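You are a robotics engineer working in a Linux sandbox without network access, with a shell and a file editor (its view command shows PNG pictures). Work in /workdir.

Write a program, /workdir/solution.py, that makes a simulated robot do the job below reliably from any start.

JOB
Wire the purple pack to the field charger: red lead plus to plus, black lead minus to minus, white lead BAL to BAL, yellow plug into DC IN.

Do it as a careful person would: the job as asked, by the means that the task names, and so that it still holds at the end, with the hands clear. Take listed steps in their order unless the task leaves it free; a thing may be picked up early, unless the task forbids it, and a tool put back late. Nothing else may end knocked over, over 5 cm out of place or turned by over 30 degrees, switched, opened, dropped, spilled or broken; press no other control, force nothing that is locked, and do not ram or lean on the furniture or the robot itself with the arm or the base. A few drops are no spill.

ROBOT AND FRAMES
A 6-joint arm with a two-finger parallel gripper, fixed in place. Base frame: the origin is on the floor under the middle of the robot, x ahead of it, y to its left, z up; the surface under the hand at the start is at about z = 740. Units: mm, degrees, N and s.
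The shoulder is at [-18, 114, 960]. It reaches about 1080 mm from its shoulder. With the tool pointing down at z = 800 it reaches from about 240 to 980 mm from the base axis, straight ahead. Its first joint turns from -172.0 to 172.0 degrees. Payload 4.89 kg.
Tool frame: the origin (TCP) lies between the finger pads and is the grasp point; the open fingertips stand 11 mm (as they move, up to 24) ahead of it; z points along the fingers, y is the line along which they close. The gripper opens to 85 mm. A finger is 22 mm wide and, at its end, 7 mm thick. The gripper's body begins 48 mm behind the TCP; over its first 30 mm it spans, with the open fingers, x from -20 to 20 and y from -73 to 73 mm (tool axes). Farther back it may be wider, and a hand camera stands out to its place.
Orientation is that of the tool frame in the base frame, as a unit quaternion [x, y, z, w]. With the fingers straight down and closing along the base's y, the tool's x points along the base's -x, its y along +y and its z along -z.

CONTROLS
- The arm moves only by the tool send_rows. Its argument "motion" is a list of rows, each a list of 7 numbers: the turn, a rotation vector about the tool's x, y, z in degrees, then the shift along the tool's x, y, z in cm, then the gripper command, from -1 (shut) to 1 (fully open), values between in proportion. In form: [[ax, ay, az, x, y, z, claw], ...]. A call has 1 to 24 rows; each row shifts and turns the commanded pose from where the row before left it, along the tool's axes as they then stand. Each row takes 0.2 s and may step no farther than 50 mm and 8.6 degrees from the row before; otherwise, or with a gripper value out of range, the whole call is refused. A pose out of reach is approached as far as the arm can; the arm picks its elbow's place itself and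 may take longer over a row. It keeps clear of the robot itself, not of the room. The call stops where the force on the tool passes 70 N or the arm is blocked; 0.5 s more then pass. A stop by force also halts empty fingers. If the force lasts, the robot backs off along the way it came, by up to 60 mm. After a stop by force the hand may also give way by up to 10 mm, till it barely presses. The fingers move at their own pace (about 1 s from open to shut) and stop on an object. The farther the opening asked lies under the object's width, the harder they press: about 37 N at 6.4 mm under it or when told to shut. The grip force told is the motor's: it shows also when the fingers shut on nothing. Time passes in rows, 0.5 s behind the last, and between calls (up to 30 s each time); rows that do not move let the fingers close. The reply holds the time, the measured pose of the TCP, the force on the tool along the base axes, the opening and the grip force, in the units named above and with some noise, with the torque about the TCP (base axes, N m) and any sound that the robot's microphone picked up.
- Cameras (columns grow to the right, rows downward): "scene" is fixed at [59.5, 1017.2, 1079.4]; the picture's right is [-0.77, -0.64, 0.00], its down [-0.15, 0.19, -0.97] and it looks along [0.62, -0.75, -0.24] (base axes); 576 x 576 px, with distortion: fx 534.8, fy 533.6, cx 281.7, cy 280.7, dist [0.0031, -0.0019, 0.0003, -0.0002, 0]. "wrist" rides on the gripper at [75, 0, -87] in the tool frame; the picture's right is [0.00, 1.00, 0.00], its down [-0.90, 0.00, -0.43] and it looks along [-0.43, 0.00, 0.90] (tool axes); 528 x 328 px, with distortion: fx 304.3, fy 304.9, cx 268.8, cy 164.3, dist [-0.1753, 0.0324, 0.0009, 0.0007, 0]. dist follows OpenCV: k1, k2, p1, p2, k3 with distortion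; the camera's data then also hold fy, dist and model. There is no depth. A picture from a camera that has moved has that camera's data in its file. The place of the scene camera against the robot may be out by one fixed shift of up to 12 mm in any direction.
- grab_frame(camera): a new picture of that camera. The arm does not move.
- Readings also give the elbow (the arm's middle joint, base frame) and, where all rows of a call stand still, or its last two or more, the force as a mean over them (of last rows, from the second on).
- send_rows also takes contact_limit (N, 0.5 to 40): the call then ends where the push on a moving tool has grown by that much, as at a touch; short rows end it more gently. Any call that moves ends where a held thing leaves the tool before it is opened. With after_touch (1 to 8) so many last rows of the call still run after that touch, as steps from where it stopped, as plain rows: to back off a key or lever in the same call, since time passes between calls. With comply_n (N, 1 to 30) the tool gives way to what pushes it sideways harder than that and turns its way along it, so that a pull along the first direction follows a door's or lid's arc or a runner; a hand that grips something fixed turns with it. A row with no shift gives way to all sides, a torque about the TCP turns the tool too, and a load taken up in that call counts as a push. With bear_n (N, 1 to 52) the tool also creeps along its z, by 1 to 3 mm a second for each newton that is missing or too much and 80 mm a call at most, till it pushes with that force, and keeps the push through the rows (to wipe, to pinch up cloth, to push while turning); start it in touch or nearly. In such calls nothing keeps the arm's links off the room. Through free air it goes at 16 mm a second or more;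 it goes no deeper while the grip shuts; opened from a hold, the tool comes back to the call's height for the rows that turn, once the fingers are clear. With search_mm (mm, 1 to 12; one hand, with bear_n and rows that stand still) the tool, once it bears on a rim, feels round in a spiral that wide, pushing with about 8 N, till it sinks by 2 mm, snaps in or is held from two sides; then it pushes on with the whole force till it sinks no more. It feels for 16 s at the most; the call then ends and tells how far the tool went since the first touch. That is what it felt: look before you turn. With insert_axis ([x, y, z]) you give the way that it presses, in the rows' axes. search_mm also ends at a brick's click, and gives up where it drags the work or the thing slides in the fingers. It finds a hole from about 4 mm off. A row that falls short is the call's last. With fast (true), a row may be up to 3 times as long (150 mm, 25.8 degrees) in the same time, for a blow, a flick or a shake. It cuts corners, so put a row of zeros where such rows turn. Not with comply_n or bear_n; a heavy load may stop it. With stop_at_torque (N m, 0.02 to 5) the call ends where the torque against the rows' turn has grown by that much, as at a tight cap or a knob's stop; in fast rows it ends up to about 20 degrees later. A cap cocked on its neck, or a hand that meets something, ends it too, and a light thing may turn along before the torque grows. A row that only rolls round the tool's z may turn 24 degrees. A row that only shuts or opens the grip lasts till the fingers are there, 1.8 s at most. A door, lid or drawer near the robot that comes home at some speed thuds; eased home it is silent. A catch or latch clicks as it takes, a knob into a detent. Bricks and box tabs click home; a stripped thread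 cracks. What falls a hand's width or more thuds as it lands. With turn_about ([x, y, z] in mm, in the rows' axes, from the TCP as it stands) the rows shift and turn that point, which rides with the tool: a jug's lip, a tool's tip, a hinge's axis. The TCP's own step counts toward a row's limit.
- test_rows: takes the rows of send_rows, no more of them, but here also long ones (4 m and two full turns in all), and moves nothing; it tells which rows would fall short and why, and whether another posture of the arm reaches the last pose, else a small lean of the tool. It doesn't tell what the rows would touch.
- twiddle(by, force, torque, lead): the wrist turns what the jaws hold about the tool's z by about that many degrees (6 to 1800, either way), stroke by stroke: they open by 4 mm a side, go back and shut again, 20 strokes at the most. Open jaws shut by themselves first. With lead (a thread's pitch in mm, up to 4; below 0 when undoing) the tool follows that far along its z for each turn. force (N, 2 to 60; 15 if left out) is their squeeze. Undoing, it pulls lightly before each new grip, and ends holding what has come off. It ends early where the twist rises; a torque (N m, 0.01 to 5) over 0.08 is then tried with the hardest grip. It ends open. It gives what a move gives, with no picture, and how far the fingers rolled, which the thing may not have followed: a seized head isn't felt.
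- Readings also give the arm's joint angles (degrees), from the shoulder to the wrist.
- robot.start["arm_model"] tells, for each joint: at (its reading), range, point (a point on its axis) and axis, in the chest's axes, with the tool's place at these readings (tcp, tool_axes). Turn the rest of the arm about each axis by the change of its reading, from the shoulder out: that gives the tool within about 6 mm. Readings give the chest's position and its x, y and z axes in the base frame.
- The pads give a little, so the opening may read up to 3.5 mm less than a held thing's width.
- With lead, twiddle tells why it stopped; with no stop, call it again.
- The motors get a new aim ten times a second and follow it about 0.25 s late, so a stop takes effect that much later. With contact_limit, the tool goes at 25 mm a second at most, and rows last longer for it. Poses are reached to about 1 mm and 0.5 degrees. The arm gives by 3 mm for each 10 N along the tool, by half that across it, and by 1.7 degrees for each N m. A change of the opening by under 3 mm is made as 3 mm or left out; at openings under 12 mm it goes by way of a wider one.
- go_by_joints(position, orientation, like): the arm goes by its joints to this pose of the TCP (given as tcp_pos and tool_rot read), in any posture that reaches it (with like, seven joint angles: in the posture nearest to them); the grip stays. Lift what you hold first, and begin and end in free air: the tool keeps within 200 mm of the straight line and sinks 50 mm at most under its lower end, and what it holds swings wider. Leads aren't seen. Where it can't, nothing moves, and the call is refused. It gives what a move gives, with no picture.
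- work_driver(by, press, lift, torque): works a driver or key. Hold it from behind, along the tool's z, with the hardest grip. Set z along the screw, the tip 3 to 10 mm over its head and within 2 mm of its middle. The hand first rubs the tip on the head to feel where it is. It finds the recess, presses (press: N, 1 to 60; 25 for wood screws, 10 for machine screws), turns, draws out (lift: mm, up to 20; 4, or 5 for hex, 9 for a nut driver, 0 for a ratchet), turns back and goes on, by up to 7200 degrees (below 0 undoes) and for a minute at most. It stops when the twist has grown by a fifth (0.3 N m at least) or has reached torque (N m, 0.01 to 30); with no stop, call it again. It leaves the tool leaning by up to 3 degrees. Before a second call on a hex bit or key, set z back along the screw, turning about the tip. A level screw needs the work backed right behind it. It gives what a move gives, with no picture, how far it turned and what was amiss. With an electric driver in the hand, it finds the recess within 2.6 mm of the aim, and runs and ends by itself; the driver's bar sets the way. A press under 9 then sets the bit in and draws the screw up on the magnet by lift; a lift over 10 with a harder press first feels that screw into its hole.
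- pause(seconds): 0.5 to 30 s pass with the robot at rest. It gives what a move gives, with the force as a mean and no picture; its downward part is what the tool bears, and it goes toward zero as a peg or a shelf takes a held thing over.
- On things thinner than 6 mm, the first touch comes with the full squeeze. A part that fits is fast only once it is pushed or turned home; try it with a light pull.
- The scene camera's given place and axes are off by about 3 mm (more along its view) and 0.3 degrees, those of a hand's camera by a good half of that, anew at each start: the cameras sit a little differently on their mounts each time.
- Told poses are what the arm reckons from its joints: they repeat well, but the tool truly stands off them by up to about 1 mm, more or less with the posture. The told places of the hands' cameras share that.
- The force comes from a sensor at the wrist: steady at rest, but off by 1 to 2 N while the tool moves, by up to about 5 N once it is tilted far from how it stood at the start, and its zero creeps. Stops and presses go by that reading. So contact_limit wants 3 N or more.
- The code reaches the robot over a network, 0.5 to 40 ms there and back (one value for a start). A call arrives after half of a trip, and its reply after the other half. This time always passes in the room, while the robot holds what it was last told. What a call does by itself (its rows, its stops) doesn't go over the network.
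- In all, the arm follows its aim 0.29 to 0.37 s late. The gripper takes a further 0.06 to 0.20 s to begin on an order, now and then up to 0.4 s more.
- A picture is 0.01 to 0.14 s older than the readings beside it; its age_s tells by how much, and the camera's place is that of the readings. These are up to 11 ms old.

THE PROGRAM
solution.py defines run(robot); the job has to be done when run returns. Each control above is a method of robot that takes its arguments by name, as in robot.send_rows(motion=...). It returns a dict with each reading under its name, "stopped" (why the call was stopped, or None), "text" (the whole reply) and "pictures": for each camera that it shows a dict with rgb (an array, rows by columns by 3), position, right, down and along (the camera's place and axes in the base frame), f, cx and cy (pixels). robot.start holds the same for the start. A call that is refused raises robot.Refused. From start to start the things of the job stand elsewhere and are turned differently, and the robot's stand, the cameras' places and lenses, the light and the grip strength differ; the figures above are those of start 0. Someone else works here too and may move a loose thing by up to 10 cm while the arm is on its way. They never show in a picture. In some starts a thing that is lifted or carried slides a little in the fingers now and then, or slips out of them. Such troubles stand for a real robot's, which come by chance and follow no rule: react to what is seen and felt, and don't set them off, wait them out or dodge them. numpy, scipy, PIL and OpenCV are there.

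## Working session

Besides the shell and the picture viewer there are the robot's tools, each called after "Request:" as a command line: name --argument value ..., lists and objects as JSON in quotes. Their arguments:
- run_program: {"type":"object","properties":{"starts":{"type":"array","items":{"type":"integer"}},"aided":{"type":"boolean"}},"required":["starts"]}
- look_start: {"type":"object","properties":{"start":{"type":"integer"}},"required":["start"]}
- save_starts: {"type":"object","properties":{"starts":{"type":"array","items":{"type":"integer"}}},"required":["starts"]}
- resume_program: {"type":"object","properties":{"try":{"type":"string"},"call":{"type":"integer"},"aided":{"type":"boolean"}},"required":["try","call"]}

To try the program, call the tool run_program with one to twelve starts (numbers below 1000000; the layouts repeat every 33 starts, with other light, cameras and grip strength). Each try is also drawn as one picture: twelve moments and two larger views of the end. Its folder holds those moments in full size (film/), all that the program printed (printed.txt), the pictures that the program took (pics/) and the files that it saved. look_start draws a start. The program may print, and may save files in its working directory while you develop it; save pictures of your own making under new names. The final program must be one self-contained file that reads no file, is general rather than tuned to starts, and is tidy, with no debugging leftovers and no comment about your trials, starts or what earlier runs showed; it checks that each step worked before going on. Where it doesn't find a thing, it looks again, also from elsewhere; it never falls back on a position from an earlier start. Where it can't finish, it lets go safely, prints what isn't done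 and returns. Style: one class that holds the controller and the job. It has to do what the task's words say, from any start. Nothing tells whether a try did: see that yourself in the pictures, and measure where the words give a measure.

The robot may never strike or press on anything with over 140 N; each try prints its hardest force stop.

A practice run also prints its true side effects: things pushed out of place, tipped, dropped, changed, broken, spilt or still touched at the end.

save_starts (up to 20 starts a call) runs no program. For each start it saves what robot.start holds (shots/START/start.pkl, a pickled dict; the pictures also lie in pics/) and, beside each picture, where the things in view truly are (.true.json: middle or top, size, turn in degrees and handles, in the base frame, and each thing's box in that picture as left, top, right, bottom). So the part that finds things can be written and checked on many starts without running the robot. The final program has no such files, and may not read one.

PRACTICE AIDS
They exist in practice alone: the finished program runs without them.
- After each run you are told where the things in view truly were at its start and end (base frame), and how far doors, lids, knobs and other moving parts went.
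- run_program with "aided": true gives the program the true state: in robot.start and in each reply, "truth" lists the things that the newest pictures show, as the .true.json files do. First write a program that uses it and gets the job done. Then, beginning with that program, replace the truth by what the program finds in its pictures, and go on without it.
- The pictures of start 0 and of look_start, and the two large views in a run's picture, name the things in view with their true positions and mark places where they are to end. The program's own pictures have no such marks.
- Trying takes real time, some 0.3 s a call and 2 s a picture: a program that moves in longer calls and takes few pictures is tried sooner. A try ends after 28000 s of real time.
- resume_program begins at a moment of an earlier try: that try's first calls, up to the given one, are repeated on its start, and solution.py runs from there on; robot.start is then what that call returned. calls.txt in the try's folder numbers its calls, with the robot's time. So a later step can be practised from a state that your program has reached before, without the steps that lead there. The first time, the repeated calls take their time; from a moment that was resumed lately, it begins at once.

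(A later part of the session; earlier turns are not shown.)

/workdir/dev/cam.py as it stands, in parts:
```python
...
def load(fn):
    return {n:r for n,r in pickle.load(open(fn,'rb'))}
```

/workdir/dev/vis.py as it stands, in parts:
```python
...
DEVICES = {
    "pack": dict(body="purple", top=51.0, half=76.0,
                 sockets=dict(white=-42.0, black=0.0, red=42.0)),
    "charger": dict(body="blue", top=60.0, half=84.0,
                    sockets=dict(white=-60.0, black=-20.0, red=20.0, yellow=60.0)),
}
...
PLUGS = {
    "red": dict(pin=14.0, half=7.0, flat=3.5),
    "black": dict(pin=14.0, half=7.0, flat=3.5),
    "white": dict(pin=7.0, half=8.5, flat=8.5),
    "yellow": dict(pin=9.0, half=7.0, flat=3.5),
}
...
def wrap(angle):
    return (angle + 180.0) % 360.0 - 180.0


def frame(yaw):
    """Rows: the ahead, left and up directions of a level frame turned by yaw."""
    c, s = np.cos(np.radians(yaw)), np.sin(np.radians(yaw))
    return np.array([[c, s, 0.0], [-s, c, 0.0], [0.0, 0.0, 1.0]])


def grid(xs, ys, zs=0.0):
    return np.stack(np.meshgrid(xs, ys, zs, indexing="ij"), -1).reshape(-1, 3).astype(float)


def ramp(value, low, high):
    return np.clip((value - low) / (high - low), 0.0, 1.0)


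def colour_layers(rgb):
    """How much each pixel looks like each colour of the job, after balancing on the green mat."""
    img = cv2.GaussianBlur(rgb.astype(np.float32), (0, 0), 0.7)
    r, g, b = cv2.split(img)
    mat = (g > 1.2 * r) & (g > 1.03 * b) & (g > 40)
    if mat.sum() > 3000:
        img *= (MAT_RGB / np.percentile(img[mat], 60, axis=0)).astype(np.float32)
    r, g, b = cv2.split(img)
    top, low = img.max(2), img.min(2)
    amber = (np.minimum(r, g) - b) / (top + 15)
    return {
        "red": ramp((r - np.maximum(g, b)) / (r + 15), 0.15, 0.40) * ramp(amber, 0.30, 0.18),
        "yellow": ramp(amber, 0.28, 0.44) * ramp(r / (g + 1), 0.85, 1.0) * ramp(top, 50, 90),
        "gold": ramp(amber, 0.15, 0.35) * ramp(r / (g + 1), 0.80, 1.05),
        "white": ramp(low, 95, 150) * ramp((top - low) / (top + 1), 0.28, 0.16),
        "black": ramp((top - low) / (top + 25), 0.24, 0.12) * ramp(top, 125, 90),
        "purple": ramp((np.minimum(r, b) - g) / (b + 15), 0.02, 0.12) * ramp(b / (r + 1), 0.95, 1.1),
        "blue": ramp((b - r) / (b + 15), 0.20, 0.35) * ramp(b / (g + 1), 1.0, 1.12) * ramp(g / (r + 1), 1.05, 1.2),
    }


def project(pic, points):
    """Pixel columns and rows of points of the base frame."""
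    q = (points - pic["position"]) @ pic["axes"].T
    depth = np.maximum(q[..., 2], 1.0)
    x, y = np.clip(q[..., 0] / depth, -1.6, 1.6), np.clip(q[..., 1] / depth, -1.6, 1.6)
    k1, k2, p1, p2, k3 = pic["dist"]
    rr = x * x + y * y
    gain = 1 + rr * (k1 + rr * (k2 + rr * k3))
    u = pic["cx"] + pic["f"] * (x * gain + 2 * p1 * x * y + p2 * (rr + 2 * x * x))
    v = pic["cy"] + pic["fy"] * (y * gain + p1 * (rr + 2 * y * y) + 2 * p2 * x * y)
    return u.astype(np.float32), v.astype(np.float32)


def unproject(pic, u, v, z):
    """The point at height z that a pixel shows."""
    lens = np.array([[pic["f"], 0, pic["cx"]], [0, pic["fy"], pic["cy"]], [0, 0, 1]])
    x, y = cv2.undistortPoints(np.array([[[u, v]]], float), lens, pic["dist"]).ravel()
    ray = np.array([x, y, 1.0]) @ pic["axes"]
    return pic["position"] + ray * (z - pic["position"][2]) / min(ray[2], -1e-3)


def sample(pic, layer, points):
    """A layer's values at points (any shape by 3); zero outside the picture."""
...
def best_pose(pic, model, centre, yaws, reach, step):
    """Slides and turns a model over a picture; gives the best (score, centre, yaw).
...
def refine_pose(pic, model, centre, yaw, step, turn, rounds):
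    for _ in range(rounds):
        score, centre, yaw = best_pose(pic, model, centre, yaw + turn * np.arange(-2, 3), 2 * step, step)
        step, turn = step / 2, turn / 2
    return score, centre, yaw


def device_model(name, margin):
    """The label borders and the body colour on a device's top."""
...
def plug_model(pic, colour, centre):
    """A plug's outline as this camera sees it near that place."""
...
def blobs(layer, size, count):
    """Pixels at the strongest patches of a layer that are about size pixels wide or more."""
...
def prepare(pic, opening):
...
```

View /workdir/dev/m.png

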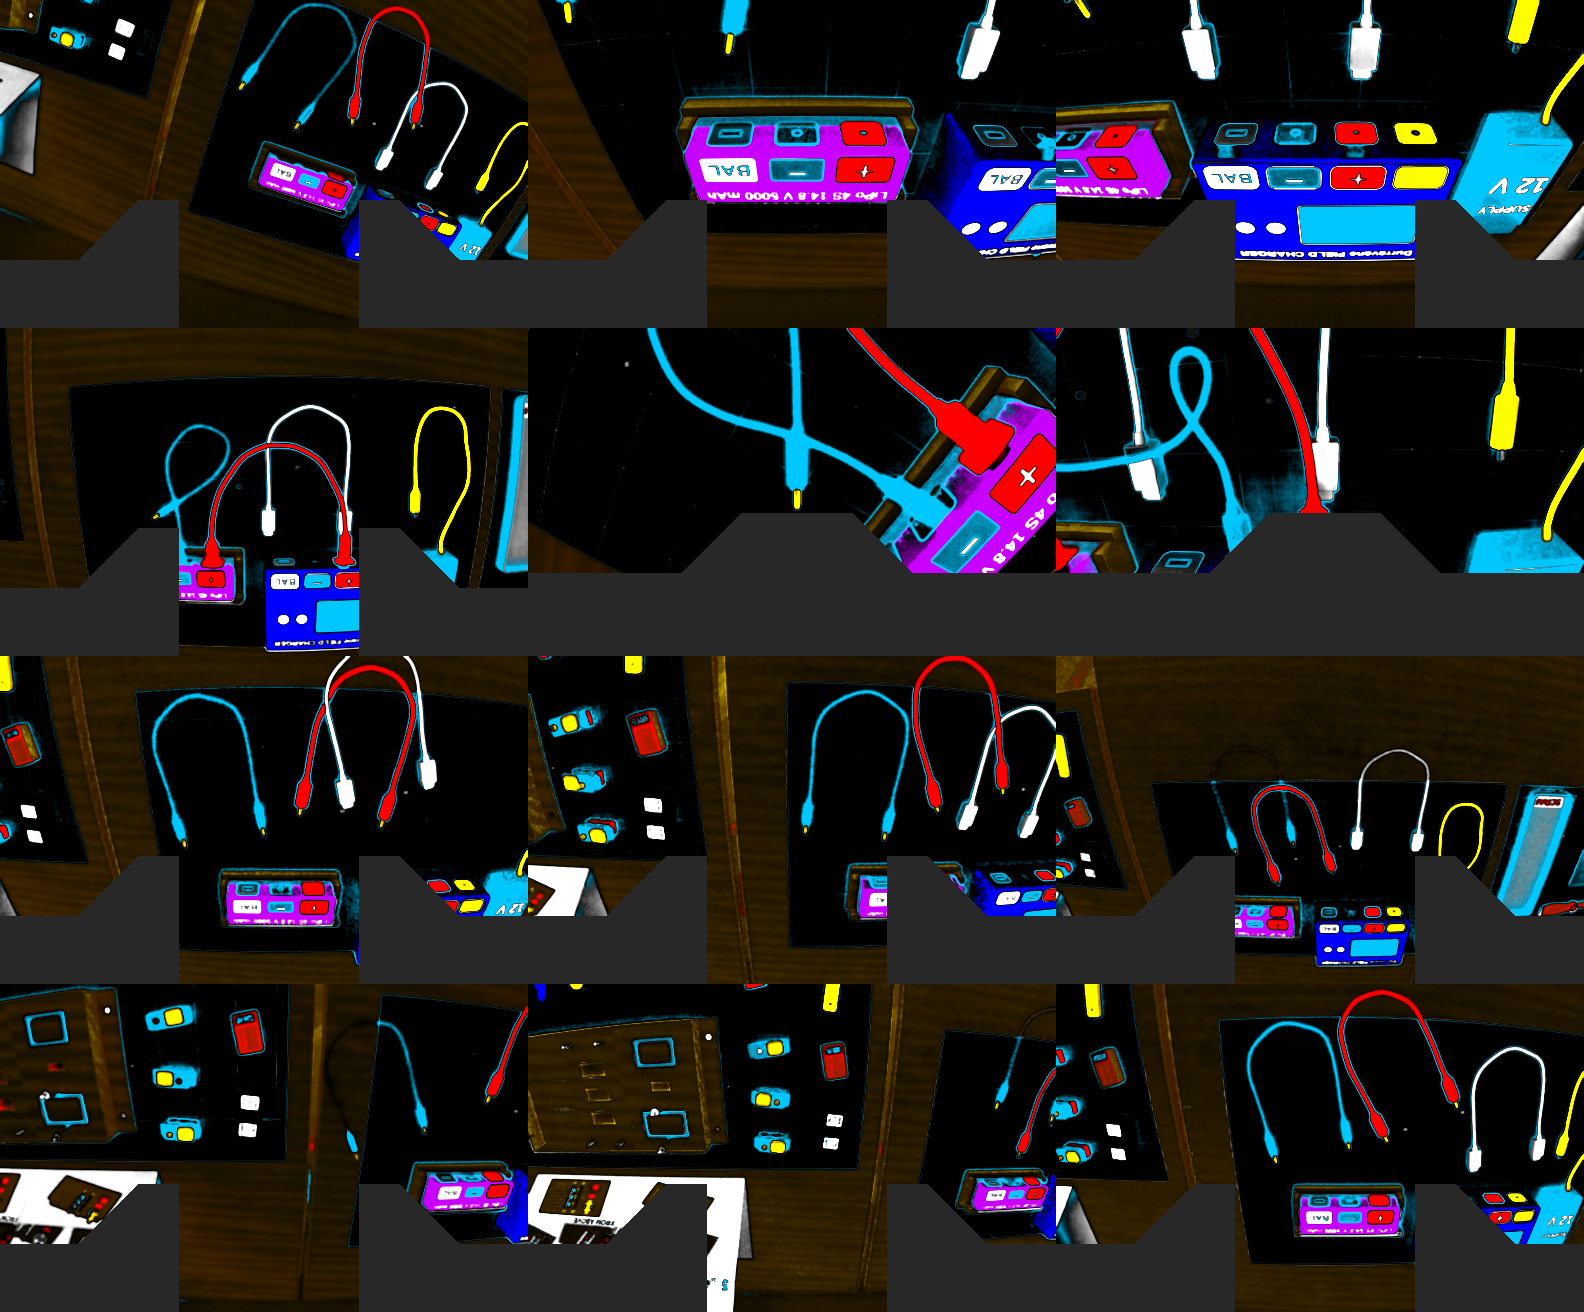

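```bash
cd /workdir; python3 - <<'E'
s=open('dev/vis.py').read()
a=s.index('    return {\n        "red": ramp'); b=s.index('def project')
s=s[:a]+'''    layers = {
        "red": ramp((r - np.maximum(g, b)) / (r + 15), 0.15, 0.40) * ramp(amber, 0.30, 0.18),
        "yellow": ramp(amber, 0.28, 0.44) * ramp(r / (g + 1), 0.85, 1.0) * ramp(top, 50, 90),
        "gold": ramp(amber, 0.15, 0.35) * ramp(r / (g + 1), 0.80, 1.05),
        "white": ramp(low, 95, 150) * ramp((top - low) / (top + 1), 0.28, 0.16),
        "purple": ramp((np.minimum(r, b) - g) / (b + 15), 0.02, 0.12) * ramp(b / (r + 1), 0.95, 1.1),
        "blue": ramp((b - r) / (b + 15), 0.20, 0.35) * ramp(b / (g + 1), 1.0, 1.12),
    }
    grey = ramp((top - low) / (top + 25), 0.22, 0.10) * ramp(top, 125, 90)
    surround = cv2.morphologyEx(top, cv2.MORPH_CLOSE, np.ones((11, 11), np.uint8))
    dark_line = ramp(1 - top / (surround + 1), 0.25, 0.45)
    fringe = cv2.dilate(np.maximum(layers["red"], layers["white"]), np.ones((5, 5), np.uint8))
    layers["black"] = np.maximum(grey, dark_line) * (1 - fringe)
    return layers


'''+s[b:]
open('dev/vis.py','w').write(s)
E
cat > dev/t7.py <<'E'
import sys; sys.path.insert(0,'dev')
from vis import *
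import pickle,time,json
def find_dev(pic,name):
    d=DEVICES[name]; best=(0,None,None)
    for u,v in blobs(pic['layers'][d['body']],14,3):
        c=unproject(pic,u,v,740+d['top']); c[2]=740
        r=best_pose(pic,device_model(name,4),c,np.arange(-90,91,5),100,4)
        if r[0]>best[0]: best=r
    if best[1] is None: return best
    return refine_pose(pic,device_model(name,2),best[1],best[2],1.5,1.5,3)
def find_plugs(pic,col):
    out=[]
    size=13*pic['f']/(pic['position'][2]-746)
    for u,v in blobs(pic['layers'][col],size,12):
        c=unproject(pic,u,v,746); m=plug_model(pic,col,c)
        s,c,y=best_pose(pic,m,c,np.arange(0,360,10),9,1.5)
        if s>0.3: out.append(refine_pose(pic,m,c,y,1,3,3))
    return sorted(out,key=lambda t:-t[0])
def cmp(pic,truth):
    for col in PLUGS:
        T=[t for t in truth if t['name']==col+' plug']
        o=[]
        for s,c,y in find_plugs(pic,col):
            txt=f'FALSE({s:.2f} @{c[0]:.0f},{c[1]:.0f})'
            for t in T:
                yy=t['yaw']+90; b=np.array(t['centre'])+frame(yy)[0]*(22-(36+PLUGS[col]['pin'])/2)
                e=frame(yy)@(c-b)
                if np.hypot(*e[:2])<(10 if b[2]<765 else 30): txt=f'[{s:.2f} {e[0]:.1f} {e[1]:.1f} {wrap(y-yy):.0f}{" S" if b[2]>765 else ""}]'; t['hit']=1
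            o.append(txt)
        for t in T:
            u,v=project(pic,np.array(t['centre'],float))
            if not t.get('hit') and t['centre'][2]<765 and sample(pic,'seen',np.array(t['centre'],float)+grid([-25,25],[-12,12])).min()>.9: o.append(f'MISS{t["centre"]}')
        print('  ',col[0],*o,end='')
    print()
if __name__=='__main__':
    log=pickle.load(open('runs/006_start0/log.pkl','rb'))
    for n,r in log:
        if n.split()[0] not in ('scan','pack','chg','over','near'): continue
        pic=prepare(r['pictures']['wrist'],r['gripper_width']); t=time.time()
        if n.split()[0] in ('scan','pack','chg'):
            for d in DEVICES:
                s,c,y=find_dev(pic,d); print(n,d,round(s,2),None if c is None else np.round(c,1),y,round(time.time()-t,1))
        print(n,end=''); cmp(pic,r['truth'])
    for i in range(0,33,2):
        s=pickle.load(open(f'shots/{i}/start.pkl','rb')); pic=prepare(s['pictures']['wrist'],85)
        print(i,[(round(s,2),None if c is None else np.round(c[:2]).tolist(),y) for s,c,y in (find_dev(pic,d) for d in DEVICES)]); cmp(pic,json.load(open(f'shots/{i}/pics/000_wrist.true.json'))['things'])
E
time python3 dev/t7.py
```

```text
scan pack 0.98 [697.6 322.  740. ] 0.0 0.8
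scan charger 0.56 [694.4 339.6 740. ] 0.0 1.8
scan   r [1.17 -3.1 -3.1 -0] [1.15 -3.0 -3.2 0] FALSE(0.65 @727,582) FALSE(0.54 @544,450) FALSE(0.53 @435,349) FALSE(0.52 @429,379) FALSE(0.52 @444,413) FALSE(0.49 @722,377) FALSE(0.46 @457,331) FALSE(0.42 @509,442) FALSE(0.39 @502,326) FALSE(0.38 @535,341)   b [1.18 -1.1 -2.0 -0] FALSE(0.79 @549,87) FALSE(0.62 @568,87) FALSE(0.61 @655,87) FALSE(0.61 @610,88) FALSE(0.60 @768,88) FALSE(0.59 @786,88) FALSE(0.58 @626,-84) FALSE(0.57 @753,661) FALSE(0.56 @675,802) FALSE(0.53 @723,725) FALSE(0.43 @714,685) MISS[631.0, 289.0, 746.0]   w [0.77 -0.2 -1.9 1] [0.71 -0.4 -3.3 2] FALSE(0.61 @593,-10) FALSE(0.60 @727,285) FALSE(0.59 @629,-19) FALSE(0.49 @727,300) FALSE(0.47 @711,-209) FALSE(0.43 @772,-216) FALSE(0.43 @756,-210) FALSE(0.40 @712,-168) FALSE(0.31 @869,-152)   y [0.96 -3.9 -4.0 3] FALSE(0.57 @728,625) FALSE(0.49 @604,641) FALSE(0.45 @675,696) FALSE(0.40 @569,721) FALSE(0.40 @530,633) FALSE(0.39 @636,-97) FALSE(0.38 @568,629) FALSE(0.38 @496,660)
pack pack 1.0 [698.4 323.3 740. ] 0.0 0.8
pack charger 0.52 [689.5 342.8 740. ] -0.375 1.9
pack   r FALSE(0.48 @751,364) FALSE(0.46 @721,375)   b FALSE(0.66 @722,536) [0.64 -0.4 -0.3 -0] FALSE(0.54 @742,93) FALSE(0.46 @843,98) FALSE(0.44 @777,92) FALSE(0.44 @822,606) FALSE(0.41 @714,321) FALSE(0.39 @718,276) FALSE(0.32 @755,339)   w [0.66 2.6 -2.6 -3] FALSE(0.64 @768,512) FALSE(0.53 @756,262) FALSE(0.37 @845,514) FALSE(0.36 @629,439)   y
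chg pack 0.78 [707.2 497.7 740. ] 0.375 0.8
chg charger 1.0 [698.1 518.7 740. ] 0.375 1.9
chg   r FALSE(0.50 @720,542) FALSE(0.49 @757,564) FALSE(0.48 @760,306) FALSE(0.46 @719,345) FALSE(0.39 @771,539)   b FALSE(0.54 @722,285) FALSE(0.53 @826,603) FALSE(0.52 @801,658) FALSE(0.46 @702,675) FALSE(0.45 @834,502) FALSE(0.43 @798,714) FALSE(0.41 @726,730) FALSE(0.33 @738,657)   w [0.75 3.0 -0.3 4] [0.67 3.1 -0.0 2] FALSE(0.58 @767,428) FALSE(0.47 @797,235) FALSE(0.43 @845,819) FALSE(0.39 @913,831) FALSE(0.38 @633,439) FALSE(0.37 @632,543) FALSE(0.35 @849,459) FALSE(0.35 @783,719)   y [0.65 1.5 -1.1 1] [0.62 -0.5 -1.2 178] FALSE(0.47 @770,597) FALSE(0.47 @682,700) FALSE(0.46 @720,586) FALSE(0.38 @659,701)
over red   r [1.21 -1.6 -1.4 0] [1.20 -2.5 -1.0 0] FALSE(0.53 @707,359) FALSE(0.51 @547,450) FALSE(0.51 @728,351) FALSE(0.49 @437,350) FALSE(0.48 @445,417) FALSE(0.48 @433,360) FALSE(0.48 @429,388) FALSE(0.46 @742,554) FALSE(0.46 @708,545) FALSE(0.45 @737,368)   b [1.12 -0.7 -0.5 -1] [0.88 -1.6 0.2 -2] FALSE(0.63 @567,93) FALSE(0.61 @586,92) FALSE(0.60 @487,802) FALSE(0.56 @808,516) FALSE(0.54 @718,705) FALSE(0.44 @659,805) FALSE(0.42 @547,805) FALSE(0.42 @624,805) FALSE(0.42 @581,805)   w [0.94 0.5 -1.7 -0] [0.89 -0.0 -0.9 2] FALSE(0.61 @738,466) FALSE(0.61 @738,457) FALSE(0.49 @633,436) FALSE(0.33 @807,455) FALSE(0.33 @794,492)   y [0.92 -2.4 -2.4 3] FALSE(0.51 @675,695) FALSE(0.49 @606,643) FALSE(0.47 @507,649) FALSE(0.46 @500,696) FALSE(0.46 @568,635) FALSE(0.43 @644,700) FALSE(0.43 @547,720) FALSE(0.43 @604,723) FALSE(0.43 @549,636) FALSE(0.43 @559,724)
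near red   r [1.17 -1.1 -0.9 0] [1.11 -0.7 -1.5 -1] FALSE(0.44 @573,353) FALSE(0.38 @538,342) FALSE(0.38 @503,439) FALSE(0.38 @517,443)   b [0.93 0.3 0.1 -1] FALSE(0.52 @593,201) FALSE(0.41 @569,207) FALSE(0.38 @552,313) FALSE(0.38 @545,317) FALSE(0.33 @590,301)   w FALSE(0.45 @625,439) FALSE(0.38 @592,540) FALSE(0.33 @501,478)   y
over red   r [1.12 -3.2 0.1 1] FALSE(0.52 @734,551) [0.52 -0.8 -6.7 -2 S] [0.51 12.5 -4.1 -161 S] FALSE(0.50 @544,461) FALSE(0.50 @532,324) FALSE(0.50 @729,351) FALSE(0.47 @521,326) FALSE(0.46 @737,367) FALSE(0.46 @708,545) FALSE(0.42 @557,327) FALSE(0.38 @508,423)   b [1.15 -1.3 -0.5 -1] [0.93 -2.0 0.2 -2] FALSE(0.57 @495,803) FALSE(0.56 @711,699) FALSE(0.55 @817,525) FALSE(0.50 @778,524) FALSE(0.50 @705,681) FALSE(0.46 @527,805) FALSE(0.44 @652,805) FALSE(0.43 @557,803) FALSE(0.43 @620,802)   w [0.93 0.1 -1.7 -1] [0.86 -0.8 -0.9 2] FALSE(0.66 @737,457) FALSE(0.62 @737,467) FALSE(0.46 @638,546) FALSE(0.43 @514,533) FALSE(0.33 @806,454) FALSE(0.32 @794,492)   y [0.94 -3.5 -2.1 0] FALSE(0.54 @608,643) FALSE(0.49 @500,658) FALSE(0.48 @680,694) FALSE(0.47 @577,727) FALSE(0.46 @511,709) FALSE(0.45 @513,643) FALSE(0.45 @500,696) FALSE(0.45 @656,695) FALSE(0.43 @543,635) FALSE(0.43 @569,635) FALSE(0.41 @550,722)
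near red   r [1.14 -1.1 -0.0 -0] [0.53 -21.1 -13.8 14 S] FALSE(0.38 @523,441) FALSE(0.38 @603,338) FALSE(0.38 @619,343) FALSE(0.36 @527,445)   b   w [0.83 -1.8 -0.7 -0] FALSE(0.39 @499,499) FALSE(0.38 @555,439) FALSE(0.31 @616,439)   y
over black   r [0.79 6.4 4.4 2 S] [0.52 19.9 6.5 -163 S] FALSE(0.51 @730,361) [0.51 -7.8 -5.3 162 S] [0.49 13.6 -4.8 -160 S] FALSE(0.47 @742,553) FALSE(0.46 @738,343) FALSE(0.43 @568,509) FALSE(0.42 @626,541) FALSE(0.41 @551,422) FALSE(0.41 @565,400) FALSE(0.41 @545,447)   b [1.13 -1.1 -0.1 -1] [0.89 -0.7 -0.1 -1] FALSE(0.62 @562,93) FALSE(0.60 @610,94) FALSE(0.56 @808,516) FALSE(0.55 @713,700) FALSE(0.55 @498,804) FALSE(0.45 @661,805) FALSE(0.43 @571,805) FALSE(0.43 @620,805) FALSE(0.42 @550,805)   w [0.95 -0.5 -1.5 0] FALSE(0.62 @738,466) FALSE(0.61 @738,457) [0.59 -2.2 -0.9 1] FALSE(0.50 @633,436) FALSE(0.33 @795,492) FALSE(0.32 @806,455)   y [0.93 -3.0 -2.3 3] FALSE(0.52 @610,643) FALSE(0.52 @675,695) FALSE(0.48 @507,650) FALSE(0.46 @503,700) FALSE(0.46 @569,636) FALSE(0.45 @650,698) FALSE(0.45 @526,718) FALSE(0.45 @600,725) FALSE(0.43 @549,634) FALSE(0.43 @565,726)
near black   r   b [1.07 -0.8 -1.1 -0] [1.04 0.5 -1.9 2] FALSE(0.42 @715,350) FALSE(0.42 @705,287) FALSE(0.39 @579,300) FALSE(0.38 @553,203) FALSE(0.38 @546,205) FALSE(0.38 @567,304)   w   y
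over black   r [0.81 6.5 4.6 2 S] [0.52 19.5 6.7 -163 S] [0.50 -7.6 -4.5 164 S] [0.49 13.9 -3.8 -161 S] FALSE(0.49 @734,553) FALSE(0.48 @730,351) FALSE(0.46 @739,368) FALSE(0.42 @566,507) FALSE(0.42 @622,540) FALSE(0.41 @547,433) FALSE(0.39 @644,361) FALSE(0.38 @582,390)   b [1.08 -0.8 -1.3 0] FALSE(0.60 @560,92) FALSE(0.58 @487,803) [0.58 12.8 -4.6 172 S] FALSE(0.56 @712,700) FALSE(0.55 @817,525) FALSE(0.44 @526,805) FALSE(0.44 @580,805) FALSE(0.42 @562,805) FALSE(0.42 @652,805) FALSE(0.42 @608,805)   w [0.93 0.5 -1.3 0] FALSE(0.65 @738,466) FALSE(0.63 @738,457) [0.62 0.3 -0.6 1] FALSE(0.34 @807,456) FALSE(0.32 @795,492)   y [0.92 -3.6 -2.1 1] FALSE(0.53 @609,643) FALSE(0.49 @678,695) FALSE(0.49 @507,705) FALSE(0.48 @507,649) FALSE(0.46 @524,717) FALSE(0.44 @545,635) FALSE(0.44 @549,722) FALSE(0.43 @646,706) FALSE(0.43 @602,724) FALSE(0.43 @495,670)
near black   r [0.52 13.9 4.1 3 S] FALSE(0.46 @752,354) FALSE(0.43 @760,381) [0.42 -7.5 -0.3 -160 S] FALSE(0.38 @633,374) FALSE(0.38 @651,368)   b [1.01 -0.6 -0.4 -0] [0.65 13.5 -4.7 4 S] [0.43 -3.5 -7.3 -167 S] FALSE(0.40 @563,305) FALSE(0.39 @760,329) FALSE(0.38 @602,350) FALSE(0.38 @588,306) FALSE(0.37 @711,393) [0.37 20.0 16.5 130 S] FALSE(0.35 @538,321)   w   y
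over white   r [0.79 6.7 4.7 2 S] [0.53 19.2 6.4 -164 S] [0.50 -7.6 -4.5 162 S] FALSE(0.50 @730,351) [0.50 13.9 -4.0 -160 S] FALSE(0.47 @738,367) FALSE(0.45 @740,566) FALSE(0.44 @733,547) FALSE(0.43 @566,506) FALSE(0.42 @565,400) FALSE(0.42 @615,537) FALSE(0.41 @551,421)   b [0.77 7.0 1.8 3 S] FALSE(0.62 @713,703) FALSE(0.61 @569,94) FALSE(0.60 @444,94) FALSE(0.57 @787,570) FALSE(0.55 @480,804) FALSE(0.45 @512,802) FALSE(0.44 @670,806) FALSE(0.43 @615,805) FALSE(0.43 @554,805) FALSE(0.42 @573,805)   w [0.71 -0.6 -1.2 -1] FALSE(0.64 @739,466) FALSE(0.63 @739,457) [0.57 1.1 0.4 4] [0.41 -7.7 -4.8 -161] FALSE(0.33 @796,493) FALSE(0.32 @808,455)   y [0.92 -2.9 -1.9 0] FALSE(0.53 @607,643) FALSE(0.48 @503,654) FALSE(0.48 @681,692) FALSE(0.46 @659,694) FALSE(0.46 @578,727) FALSE(0.46 @517,711) FALSE(0.46 @503,700) FALSE(0.44 @517,647) FALSE(0.43 @603,724) FALSE(0.43 @637,711) FALSE(0.42 @541,635)
near white   r [0.53 -15.3 -5.1 2 S] FALSE(0.52 @720,342) FALSE(0.39 @590,521) FALSE(0.38 @590,519) FALSE(0.38 @625,532)   b [0.57 10.9 -11.7 1 S] FALSE(0.53 @722,659) FALSE(0.52 @728,721) FALSE(0.47 @613,472) FALSE(0.42 @640,436) FALSE(0.39 @646,406) FALSE(0.38 @647,487)   w [0.62 -1.8 -1.1 1] [0.50 2.5 0.7 2] FALSE(0.38 @600,545) FALSE(0.38 @592,545)   y [0.90 -1.3 -1.9 2] FALSE(0.46 @682,699) FALSE(0.42 @611,644) FALSE(0.41 @659,697)
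over white   r [0.75 7.6 4.1 2 S] [0.55 -0.8 -5.6 -6 S] FALSE(0.52 @734,550) [0.51 13.9 -3.8 -161 S] FALSE(0.50 @730,350) [0.49 20.7 5.4 -167 S] FALSE(0.46 @738,366) FALSE(0.42 @635,538) FALSE(0.42 @554,422) FALSE(0.41 @619,533) FALSE(0.40 @610,372) FALSE(0.40 @572,398)   b [0.82 7.4 2.4 2 S] [0.73 13.6 -8.8 -2 S] FALSE(0.57 @788,564) FALSE(0.55 @711,708) FALSE(0.53 @500,802) FALSE(0.52 @703,673) FALSE(0.46 @525,804) FALSE(0.43 @594,804) FALSE(0.43 @629,804) FALSE(0.43 @574,804) FALSE(0.42 @740,320)   w [0.91 0.6 -0.3 2] [0.73 6.7 -1.8 -2] FALSE(0.67 @738,457) FALSE(0.49 @737,474) FALSE(0.48 @613,568) FALSE(0.42 @510,524) FALSE(0.33 @807,455) FALSE(0.32 @794,491)   y [0.94 -3.6 -3.1 3] FALSE(0.52 @607,642) FALSE(0.50 @676,695) FALSE(0.50 @502,655) FALSE(0.47 @503,700) FALSE(0.46 @569,635) FALSE(0.45 @512,709) FALSE(0.44 @575,726) FALSE(0.44 @553,634) FALSE(0.43 @648,699) FALSE(0.43 @560,724) FALSE(0.42 @626,714)
near white   r [0.59 0.3 -2.6 163 S] FALSE(0.42 @644,534) FALSE(0.39 @608,526) FALSE(0.38 @587,519)   b [0.53 22.8 -11.3 1 S] FALSE(0.44 @621,470) FALSE(0.41 @639,451) [0.39 -13.2 -9.0 19 S] FALSE(0.37 @718,452) FALSE(0.37 @726,487) FALSE(0.36 @643,415) FALSE(0.32 @596,470)   w [0.82 2.2 -0.1 0] [0.43 1.0 -5.5 -12] FALSE(0.41 @778,399) FALSE(0.38 @581,552) FALSE(0.38 @574,550)   y [0.86 -0.7 -1.5 1] FALSE(0.44 @608,640) FALSE(0.43 @528,641) FALSE(0.43 @585,722) FALSE(0.38 @547,638) FALSE(0.38 @641,704)
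over yellow   r [0.76 7.8 4.4 2 S] [0.52 -7.4 -4.5 162 S] [0.51 12.3 -3.4 -164 S] FALSE(0.50 @729,351) [0.49 20.5 6.1 -165 S] FALSE(0.48 @734,553) FALSE(0.46 @737,368) FALSE(0.43 @619,369) FALSE(0.42 @559,413) FALSE(0.42 @635,539) FALSE(0.41 @553,424) FALSE(0.38 @594,521)   b [0.82 6.6 2.3 2 S] [0.69 13.2 -7.8 -2 S] FALSE(0.61 @588,94) FALSE(0.60 @711,700) FALSE(0.59 @486,803) FALSE(0.56 @808,517) FALSE(0.52 @497,804) FALSE(0.43 @572,805) FALSE(0.43 @663,805) FALSE(0.43 @534,802) FALSE(0.43 @627,805)   w FALSE(0.63 @738,457) FALSE(0.61 @737,467) [0.56 -1.5 0.1 -2] FALSE(0.45 @625,268) FALSE(0.33 @806,454) FALSE(0.32 @794,492)   y [0.93 -3.2 -2.5 2] FALSE(0.52 @675,695) FALSE(0.51 @607,643) FALSE(0.48 @506,650) FALSE(0.46 @507,705) FALSE(0.46 @569,636) FALSE(0.46 @557,635) FALSE(0.46 @496,666) FALSE(0.45 @655,695) FALSE(0.45 @601,725) FALSE(0.43 @564,726) FALSE(0.42 @624,716)
near yellow   r [0.62 11.9 -21.3 5 S] FALSE(0.45 @654,513) FALSE(0.40 @592,518) FALSE(0.36 @563,504)   b FALSE(0.76 @698,471) FALSE(0.50 @624,802) FALSE(0.44 @670,806) FALSE(0.36 @650,469)   w FALSE(0.37 @680,830)   y [0.94 -1.5 -0.3 0] FALSE(0.42 @605,647) FALSE(0.40 @597,727) FALSE(0.38 @565,643) FALSE(0.38 @557,722) FALSE(0.38 @578,725) FALSE(0.36 @640,706)
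0 [(0.8, [698.0, 324.0], 0.0), (0.5, [696.0, 519.0], -0.75)]
   r [1.05 -2.6 -0.8 -0] [1.02 -2.3 -0.8 1] FALSE(0.61 @768,554) FALSE(0.55 @720,545) FALSE(0.54 @724,364) FALSE(0.49 @759,367) FALSE(0.48 @440,414) FALSE(0.47 @425,383) FALSE(0.46 @442,342) FALSE(0.36 @560,-91) FALSE(0.35 @507,-12)   b [0.90 -1.9 -0.7 -0] FALSE(0.84 @314,92) FALSE(0.59 @574,-106) FALSE(0.58 @713,805) FALSE(0.57 @365,93) FALSE(0.56 @728,884) FALSE(0.52 @495,804) FALSE(0.50 @725,319) FALSE(0.48 @812,533) FALSE(0.48 @627,892) FALSE(0.44 @648,890) FALSE(0.38 @566,803)   w [0.85 -0.6 -1.1 1] FALSE(0.67 @757,270) FALSE(0.62 @768,469) [0.59 0.2 -3.9 -159] FALSE(0.52 @737,-190) FALSE(0.45 @643,-26) FALSE(0.43 @513,532) FALSE(0.41 @608,-23) FALSE(0.39 @547,547) FALSE(0.36 @602,434)   y FALSE(0.60 @426,-10) FALSE(0.55 @380,-1) FALSE(0.54 @597,639) FALSE(0.53 @507,706) FALSE(0.48 @496,661) FALSE(0.48 @656,-124) FALSE(0.44 @567,725) FALSE(0.43 @526,638) FALSE(0.41 @572,637)
2 [(0.96, [699.0, 326.0], -1.125), (0.35, [699.0, 524.0], -1.125)]
   r [1.20 -2.3 1.7 1] [1.19 -2.1 1.1 0] FALSE(0.60 @718,559) FALSE(0.55 @755,598) FALSE(0.52 @720,373) FALSE(0.47 @442,450) FALSE(0.47 @749,382) FALSE(0.46 @452,383) FALSE(0.46 @463,468) FALSE(0.46 @436,404) FALSE(0.40 @502,-14) FALSE(0.34 @638,-89)   b [1.09 -3.7 0.8 -1] [1.01 -2.7 2.0 0] FALSE(0.75 @720,722) FALSE(0.61 @773,677) FALSE(0.60 @528,93) FALSE(0.58 @488,91) FALSE(0.58 @583,93) FALSE(0.58 @463,94) FALSE(0.55 @612,93) FALSE(0.55 @656,93) FALSE(0.52 @719,260) FALSE(0.42 @734,663)   w [0.92 1.1 2.9 1] [0.80 2.5 5.8 3] FALSE(0.57 @751,275) FALSE(0.47 @560,396) FALSE(0.46 @598,-29) FALSE(0.44 @533,495) FALSE(0.41 @636,-26) FALSE(0.38 @428,465) FALSE(0.37 @779,731) FALSE(0.36 @499,485) FALSE(0.33 @518,380)   y FALSE(0.69 @763,636) FALSE(0.63 @721,612) FALSE(0.62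 @423,-5) FALSE(0.41 @678,701)
4 [(0.5, [804.0, 224.0], -6.625), (0.9, [799.0, 418.0], 0.0)]
   r [1.19 -0.4 -2.5 0] [1.19 -0.1 -2.6 0] FALSE(0.74 @502,-222) FALSE(0.63 @816,464) FALSE(0.59 @854,492) FALSE(0.56 @546,361) FALSE(0.52 @540,302) FALSE(0.49 @648,259) FALSE(0.49 @531,329) FALSE(0.42 @608,264) FALSE(0.41 @606,-110) FALSE(0.40 @626,-106)   b [1.08 -2.0 -2.1 -1] [1.06 -1.5 -2.2 -0] FALSE(0.68 @815,552) FALSE(0.63 @871,579) FALSE(0.62 @729,-221) FALSE(0.61 @654,-208) FALSE(0.61 @838,-12) FALSE(0.60 @819,229) FALSE(0.59 @925,579) FALSE(0.54 @802,372) FALSE(0.51 @920,467) FALSE(0.41 @898,529)   w [0.78 4.2 -0.7 5] FALSE(0.73 @855,400) [0.69 3.3 1.1 8] FALSE(0.61 @847,186) FALSE(0.57 @816,-359) FALSE(0.51 @706,-115) FALSE(0.49 @730,-119) FALSE(0.45 @813,-265) FALSE(0.43 @921,-419) FALSE(0.36 @821,-327)   y FALSE(0.67 @855,538) FALSE(0.58 @815,498) FALSE(0.55 @525,-113) FALSE(0.42 @668,-223) FALSE(0.40 @747,-204) FALSE(0.39 @590,-203) FALSE(0.35 @517,-104)
6 [(0.77, [749.0, 323.0], 0.0), (0.4, [739.0, 344.0], 0.0)]
   r [0.99 -2.3 0.0 2] [0.97 -2.3 -0.6 -0] FALSE(0.53 @774,368) FALSE(0.47 @809,375) FALSE(0.46 @680,-97) FALSE(0.44 @518,441) FALSE(0.44 @498,382) FALSE(0.43 @504,427) FALSE(0.43 @542,-95) FALSE(0.36 @555,-15) FALSE(0.34 @609,-97)   b FALSE(0.75 @775,718) FALSE(0.71 @375,88) FALSE(0.60 @497,88) FALSE(0.59 @620,-109) FALSE(0.59 @447,88) FALSE(0.58 @530,88) FALSE(0.57 @781,889) FALSE(0.53 @775,323) FALSE(0.53 @607,807) FALSE(0.46 @777,814) FALSE(0.43 @642,812) FALSE(0.37 @692,809) MISS[643.0, 296.0, 746.0]   w [0.92 1.5 0.1 0] [0.87 0.4 2.2 5] FALSE(0.69 @817,478) FALSE(0.66 @807,271) FALSE(0.48 @694,-29) FALSE(0.48 @766,-232) FALSE(0.47 @658,-26) FALSE(0.42 @798,-197) FALSE(0.35 @546,502) FALSE(0.35 @541,396) FALSE(0.33 @549,501)   y [0.90 -1.8 1.4 3] FALSE(0.56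 @475,-15) FALSE(0.54 @427,-5) FALSE(0.50 @558,649) FALSE(0.48 @558,694) FALSE(0.47 @627,-135) FALSE(0.47 @337,68) FALSE(0.46 @701,-128) FALSE(0.40 @548,-119) FALSE(0.36 @336,50)
8 [(0.48, [698.0, 324.0], 0.375), (0.79, [698.0, 519.0], 0.0)]
   r [1.09 -2.0 -1.5 1] [1.01 -2.2 -0.7 0] FALSE(0.62 @714,565) FALSE(0.61 @751,595) FALSE(0.52 @545,440) FALSE(0.49 @446,353) FALSE(0.48 @446,349) FALSE(0.46 @460,390) FALSE(0.44 @458,320) FALSE(0.43 @491,304) FALSE(0.40 @472,401) FALSE(0.33 @516,10)   b [1.06 -1.2 -0.8 0] [1.02 -1.5 -0.8 -0] FALSE(0.62 @555,-102) FALSE(0.62 @629,-118) FALSE(0.61 @816,685) FALSE(0.56 @711,90) FALSE(0.53 @703,472) FALSE(0.50 @715,270) FALSE(0.48 @802,641) FALSE(0.43 @492,-78) FALSE(0.39 @750,330)   w FALSE(0.78 @751,502) [0.70 0.4 -0.4 2] FALSE(0.61 @745,289) FALSE(0.48 @599,-19) FALSE(0.48 @817,-304) FALSE(0.48 @630,-16) FALSE(0.47 @846,-258) FALSE(0.46 @714,-161) FALSE(0.41 @720,-242)   y FALSE(0.75 @751,642) FALSE(0.53 @716,613) FALSE(0.44 @433,-14) FALSE(0.40 @645,-101) FALSE(0.36 @489,-99) FALSE(0.33 @567,-121)
10 [(0.24, [816.0, -73.0], -12.75), (0, None, None)]
   r [1.00 -2.5 2.2 -0] FALSE(0.52 @549,-134) FALSE(0.52 @596,7) FALSE(0.51 @497,-494) FALSE(0.51 @522,-13) FALSE(0.50 @547,10) FALSE(0.50 @515,-64) FALSE(0.49 @512,-38) FALSE(0.48 @503,-518) FALSE(0.48 @540,-111) FALSE(0.44 @610,8) FALSE(0.35 @608,-401)   b [0.91 2.0 1.3 -0] FALSE(0.69 @560,-311) FALSE(0.66 @795,-310) FALSE(0.65 @503,-311) FALSE(0.65 @752,-310) FALSE(0.65 @546,-311) FALSE(0.63 @422,-309) FALSE(0.62 @643,-312) FALSE(0.62 @704,-310) FALSE(0.60 @829,-126) FALSE(0.60 @472,-311) FALSE(0.58 @596,-516)   w [0.71 5.1 7.8 8] FALSE(0.70 @615,30) FALSE(0.52 @877,-101) FALSE(0.43 @751,-409) FALSE(0.42 @716,-407) MISS[606.0, 20.0, 746.0]   y FALSE(0.61 @481,-400) FALSE(0.58 @527,-406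) FALSE(0.45 @519,-404) FALSE(0.38 @476,-659) FALSE(0.38 @483,-593) FALSE(0.38 @610,-495)
12 [(0.76, [700.0, 325.0], 0.0), (0, None, None)]
   r [0.95 1.0 -1.0 1] FALSE(0.62 @772,386) FALSE(0.58 @634,-95) FALSE(0.55 @403,-102) FALSE(0.52 @727,382) FALSE(0.50 @563,-95) FALSE(0.50 @441,381) FALSE(0.50 @444,416) FALSE(0.47 @468,441) FALSE(0.46 @508,445) FALSE(0.42 @496,-88) FALSE(0.33 @509,-12)   b [0.83 0.4 -0.3 -0] [0.80 0.6 -0.4 -0] FALSE(0.76 @509,90) FALSE(0.67 @316,89) FALSE(0.63 @427,90) FALSE(0.62 @394,90) FALSE(0.62 @458,90) FALSE(0.62 @577,-106) FALSE(0.61 @344,90) FALSE(0.61 @735,264) FALSE(0.59 @362,90) FALSE(0.49 @727,337)   w FALSE(0.55 @771,286) FALSE(0.45 @486,509) FALSE(0.42 @470,473) FALSE(0.39 @506,416) FALSE(0.38 @568,521) FALSE(0.38 @517,521)   y [0.86 -1.9 2.1 8] FALSE(0.55 @428,-13) FALSE(0.52 @381,-2) FALSE(0.50 @586,-130) FALSE(0.46 @385,-2) FALSE(0.39 @508,-112) FALSE(0.35 @268,43) FALSE(0.35 @286,82) FALSE(0.32 @292,21) FALSE(0.31 @272,88)
14 [(0.6, [696.0, 370.0], 0.375), (0.75, [696.0, 565.0], 0.375)]
   r [0.96 -4.7 -4.3 -2] [0.93 -3.7 -4.2 -2] FALSE(0.66 @763,597) FALSE(0.60 @719,590) FALSE(0.51 @722,406) FALSE(0.49 @754,396) FALSE(0.46 @465,437) FALSE(0.42 @628,-51) FALSE(0.41 @736,1046) FALSE(0.33 @735,990) FALSE(0.32 @502,33)   b [1.00 -6.0 -3.9 -1] [1.00 -3.7 -4.0 -1] FALSE(0.61 @493,938) FALSE(0.51 @733,935) FALSE(0.51 @503,937) FALSE(0.49 @724,362) FALSE(0.47 @525,853) FALSE(0.41 @837,568) FALSE(0.39 @585,937) FALSE(0.37 @635,937) FALSE(0.35 @670,936)   w [0.91 2.2 -4.0 2] [0.83 2.9 -2.0 5] FALSE(0.53 @763,506) FALSE(0.46 @487,904) FALSE(0.44 @761,320) FALSE(0.41 @641,15) FALSE(0.39 @602,19) FALSE(0.36 @501,547) FALSE(0.35 @500,885) FALSE(0.35 @507,558) FALSE(0.31 @832,503)   y FALSE(0.77 @764,641) FALSE(0.66 @377,44) FALSE(0.59 @382,43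) FALSE(0.57 @421,39) FALSE(0.55 @720,634) FALSE(0.47 @511,763) FALSE(0.46 @655,-81) FALSE(0.45 @576,696) FALSE(0.44 @540,771) FALSE(0.42 @522,696) FALSE(0.42 @581,776) FALSE(0.41 @493,734)
16 [(0, None, None), (0, None, None)]
   r [0.96 -1.8 0.4 -2] [0.89 -1.3 0.8 -4] FALSE(0.42 @455,431) FALSE(0.38 @504,37)   b FALSE(0.77 @106,214) FALSE(0.73 @108,224) FALSE(0.49 @113,271) FALSE(0.49 @171,333) FALSE(0.47 @144,294) FALSE(0.45 @131,424) FALSE(0.42 @172,375) FALSE(0.39 @127,378) FALSE(0.39 @148,315) FALSE(0.34 @135,384)   w [0.80 -0.8 -2.7 -3] [0.72 -0.9 -3.1 -8] FALSE(0.54 @518,1017) FALSE(0.47 @495,900) FALSE(0.42 @481,591) FALSE(0.42 @478,524) FALSE(0.40 @497,510) FALSE(0.38 @547,611)   y FALSE(0.33 @186,238) FALSE(0.32 @179,297)
18 [(0.64, [794.0, -80.0], -0.75), (0, None, None)]
   r [0.87 -3.4 -4.6 3] [0.86 -3.3 -3.9 -2] FALSE(0.57 @826,-25) FALSE(0.52 @496,-501) FALSE(0.46 @587,-107) FALSE(0.43 @656,-507) FALSE(0.43 @875,-29) FALSE(0.43 @597,-87)   b [0.76 -1.1 -4.2 -1] [0.74 -2.8 -4.6 0] FALSE(0.70 @411,-312) FALSE(0.66 @592,-517) FALSE(0.63 @531,-311) FALSE(0.62 @738,-312) FALSE(0.62 @672,-312) FALSE(0.61 @831,-137) FALSE(0.61 @630,-312) FALSE(0.60 @505,-312) FALSE(0.60 @464,-312) FALSE(0.50 @830,-70)   w FALSE(0.55 @868,-112) FALSE(0.47 @660,116) FALSE(0.39 @554,100) FALSE(0.33 @598,101)   y [0.87 -1.7 -5.6 5] FALSE(0.58 @480,-400) FALSE(0.56 @523,-410) FALSE(0.41 @607,-499) FALSE(0.38 @473,-593)
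20 [(0.48, [702.0, 373.0], -5.0), (0.13, [360.0, -283.0], -9.25)]
   r FALSE(0.68 @918,-191) FALSE(0.57 @780,-187) FALSE(0.52 @401,-45) FALSE(0.51 @404,-59) FALSE(0.47 @522,44) FALSE(0.44 @738,-387)   b [1.00 -2.3 -3.7 0] [0.99 -3.6 -4.5 2] FALSE(0.65 @439,130) FALSE(0.63 @465,130) FALSE(0.63 @490,-59) FALSE(0.60 @549,131) FALSE(0.60 @722,409) FALSE(0.59 @555,-49) FALSE(0.57 @506,130) FALSE(0.56 @642,-58) FALSE(0.53 @728,338) FALSE(0.50 @556,-34)   w FALSE(0.51 @716,-176) FALSE(0.47 @636,54) FALSE(0.46 @611,54) FALSE(0.42 @924,-153) FALSE(0.40 @770,-548)   y FALSE(0.58 @381,43) FALSE(0.57 @426,38) FALSE(0.57 @426,38) FALSE(0.49 @379,43) FALSE(0.42 @652,-36) FALSE(0.40 @496,-27) FALSE(0.35 @574,-56) FALSE(0.34 @376,-324) FALSE(0.31 @383,-262) FALSE(0.31 @381,-209) FALSE(0.31 @384,-146)
22 [(0.2, [689.0, 335.0], 45.25), (0, None, None)]
   r [0.93 0.6 -1.3 -2] [0.87 0.6 -2.0 -4] FALSE(0.67 @731,541) FALSE(0.58 @736,356) FALSE(0.44 @467,413) FALSE(0.41 @173,890) FALSE(0.39 @440,390) FALSE(0.37 @498,-12) FALSE(0.37 @178,378) FALSE(0.34 @152,885)   b FALSE(0.62 @736,706) FALSE(0.61 @706,577) FALSE(0.59 @108,181) FALSE(0.55 @107,218) FALSE(0.51 @109,238) FALSE(0.50 @128,353) FALSE(0.48 @736,660) FALSE(0.47 @127,342) FALSE(0.47 @534,893) FALSE(0.39 @120,274) FALSE(0.37 @156,283) MISS[648.0, 415.0, 746.0]   w [0.83 9.3 -0.8 2] FALSE(0.81 @537,389) FALSE(0.60 @525,995) FALSE(0.48 @495,862) FALSE(0.40 @486,400) FALSE(0.38 @490,491) MISS[525.0, 394.0, 748.0]   y [0.92 1.9 0.1 3] FALSE(0.66 @732,585)
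24 [(0, None, None), (0, None, None)]
   r FALSE(0.52 @831,435) FALSE(0.34 @280,853)   b FALSE(0.72 @807,598) FALSE(0.64 @211,258) FALSE(0.59 @211,263) FALSE(0.59 @814,458) FALSE(0.58 @804,354) FALSE(0.54 @858,345) FALSE(0.54 @220,355) FALSE(0.53 @234,346) FALSE(0.50 @231,276) FALSE(0.49 @854,560) FALSE(0.43 @218,332)   w [0.82 3.9 0.5 2] FALSE(0.80 @710,386) FALSE(0.58 @626,881) FALSE(0.47 @600,514) FALSE(0.44 @593,413) FALSE(0.41 @674,497) FALSE(0.39 @572,433) FALSE(0.39 @658,404) FALSE(0.38 @576,501) MISS[699.0, 389.0, 746.0]   y [0.91 1.1 -2.3 0] FALSE(0.55 @834,477) FALSE(0.44 @597,935) FALSE(0.31 @282,186)
26 [(0, None, None), (0, None, None)]
   r [1.04 -1.4 1.4 -1] [0.96 0.5 0.8 4] FALSE(0.49 @496,-498) FALSE(0.48 @499,-509) FALSE(0.48 @523,-16) FALSE(0.46 @559,-135) FALSE(0.45 @500,-66) FALSE(0.44 @528,-117) FALSE(0.44 @510,-93) FALSE(0.40 @620,-787) FALSE(0.38 @726,-491)   b FALSE(0.77 @668,-315) FALSE(0.75 @593,-315) FALSE(0.70 @422,-317) FALSE(0.65 @517,-315) FALSE(0.63 @553,-315) FALSE(0.62 @711,-315) FALSE(0.61 @883,-316) FALSE(0.58 @490,-316) FALSE(0.58 @673,-482) FALSE(0.57 @467,-317) FALSE(0.56 @744,-508) FALSE(0.53 @597,-510)   w [0.65 4.0 0.4 0] FALSE(0.62 @946,-583) FALSE(0.55 @821,-561) FALSE(0.41 @479,-601) FALSE(0.40 @486,-660) FALSE(0.38 @714,-398) FALSE(0.36 @898,-575) FALSE(0.36 @480,-725) FALSE(0.35 @612,-819) FALSE(0.35 @662,-708) FALSE(0.34 @588,-842)   y FALSE(0.67 @523,-407) FALSE(0.58 @485,-403) FALSE(0.47 @474,-401) FALSE(0.46 @756,-491) FALSE(0.44 @678,-512) FALSE(0.41 @603,-482)
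28 [(0.69, [746.0, 224.0], -1.125), (0.29, [750.0, 418.0], -3.75)]
   r [0.96 -1.9 -2.0 0] [0.91 -1.0 -2.2 2] FALSE(0.58 @817,262) FALSE(0.55 @773,259) FALSE(0.55 @680,-195) FALSE(0.50 @536,305) FALSE(0.49 @608,-193) FALSE(0.48 @493,288) FALSE(0.47 @488,227) FALSE(0.46 @480,260) FALSE(0.44 @544,-189) FALSE(0.36 @556,-112)   b FALSE(0.83 @362,-8) FALSE(0.64 @751,363) FALSE(0.59 @697,778) FALSE(0.58 @387,-7) FALSE(0.57 @623,-212) FALSE(0.57 @523,-8) FALSE(0.56 @421,-7) FALSE(0.56 @545,704) FALSE(0.52 @774,213) FALSE(0.48 @869,435) FALSE(0.40 @571,707) MISS[695.0, 316.0, 746.0] MISS[662.0, 217.0, 746.0]   w [0.83 5.5 -0.6 2] FALSE(0.63 @828,374) FALSE(0.63 @817,173) FALSE(0.48 @659,-122) FALSE(0.37 @535,417) FALSE(0.34 @474,325) FALSE(0.31 @516,324)   y FALSE(0.56 @473,-108) FALSE(0.56 @431,-101) FALSE(0.52 @426,-101) FALSE(0.49 @706,-223) FALSE(0.45 @629,-240) FALSE(0.42 @552,610) FALSE(0.42 @555,-218)
30 [(0, None, None), (0, None, None)]
   r [0.93 -6.7 0.2 -2]   b FALSE(0.64 @466,856) FALSE(0.63 @466,824) FALSE(0.60 @524,96) FALSE(0.55 @158,324) FALSE(0.55 @515,887) FALSE(0.49 @184,369) FALSE(0.48 @456,211) FALSE(0.48 @458,675) FALSE(0.45 @161,354) FALSE(0.45 @174,394) FALSE(0.41 @442,310)   w [0.67 -3.7 -3.4 -9] FALSE(0.60 @524,993) FALSE(0.47 @493,864) FALSE(0.37 @484,461) FALSE(0.32 @545,487)   y [0.91 -6.0 -2.7 2] FALSE(0.53 @673,693) FALSE(0.45 @475,648) FALSE(0.44 @521,627) FALSE(0.39 @464,674)
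32 [(0, None, None), (0, None, None)]
   r [0.91 2.1 -4.0 -4] [0.88 1.8 -5.1 -6] FALSE(0.69 @821,-163) FALSE(0.41 @705,-161) FALSE(0.41 @838,443) FALSE(0.40 @716,551) FALSE(0.34 @717,682)   b [0.81 2.1 -0.6 -3] FALSE(0.66 @829,-217) FALSE(0.57 @827,194) FALSE(0.56 @619,306) FALSE(0.54 @904,196) FALSE(0.53 @837,307) FALSE(0.51 @837,380) FALSE(0.45 @624,382) FALSE(0.40 @693,514) FALSE(0.39 @652,306) FALSE(0.39 @761,384) FALSE(0.38 @641,385)   w FALSE(0.84 @686,68) FALSE(0.82 @622,-15) FALSE(0.53 @916,462) FALSE(0.51 @980,469) FALSE(0.48 @589,322) FALSE(0.47 @589,363) FALSE(0.46 @615,465) FALSE(0.43 @972,336) FALSE(0.37 @661,483) FALSE(0.34 @594,581) FALSE(0.33 @919,362) FALSE(0.33 @918,398) MISS[615.0, -6.0, 746.0]   y FALSE(0.53 @794,185) FALSE(0.48 @670,122) FALSE(0.46 @590,160) FALSE(0.45 @631,130) FALSE(0.44 @764,199) FALSE(0.44 @610,205) FALSE(0.42 @593,189) FALSE(0.41 @683,224) FALSE(0.41 @648,211) FALSE(0.33 @592,527)
real	1m28.894s
user	1m28.066s
sys	0m0.089s
```

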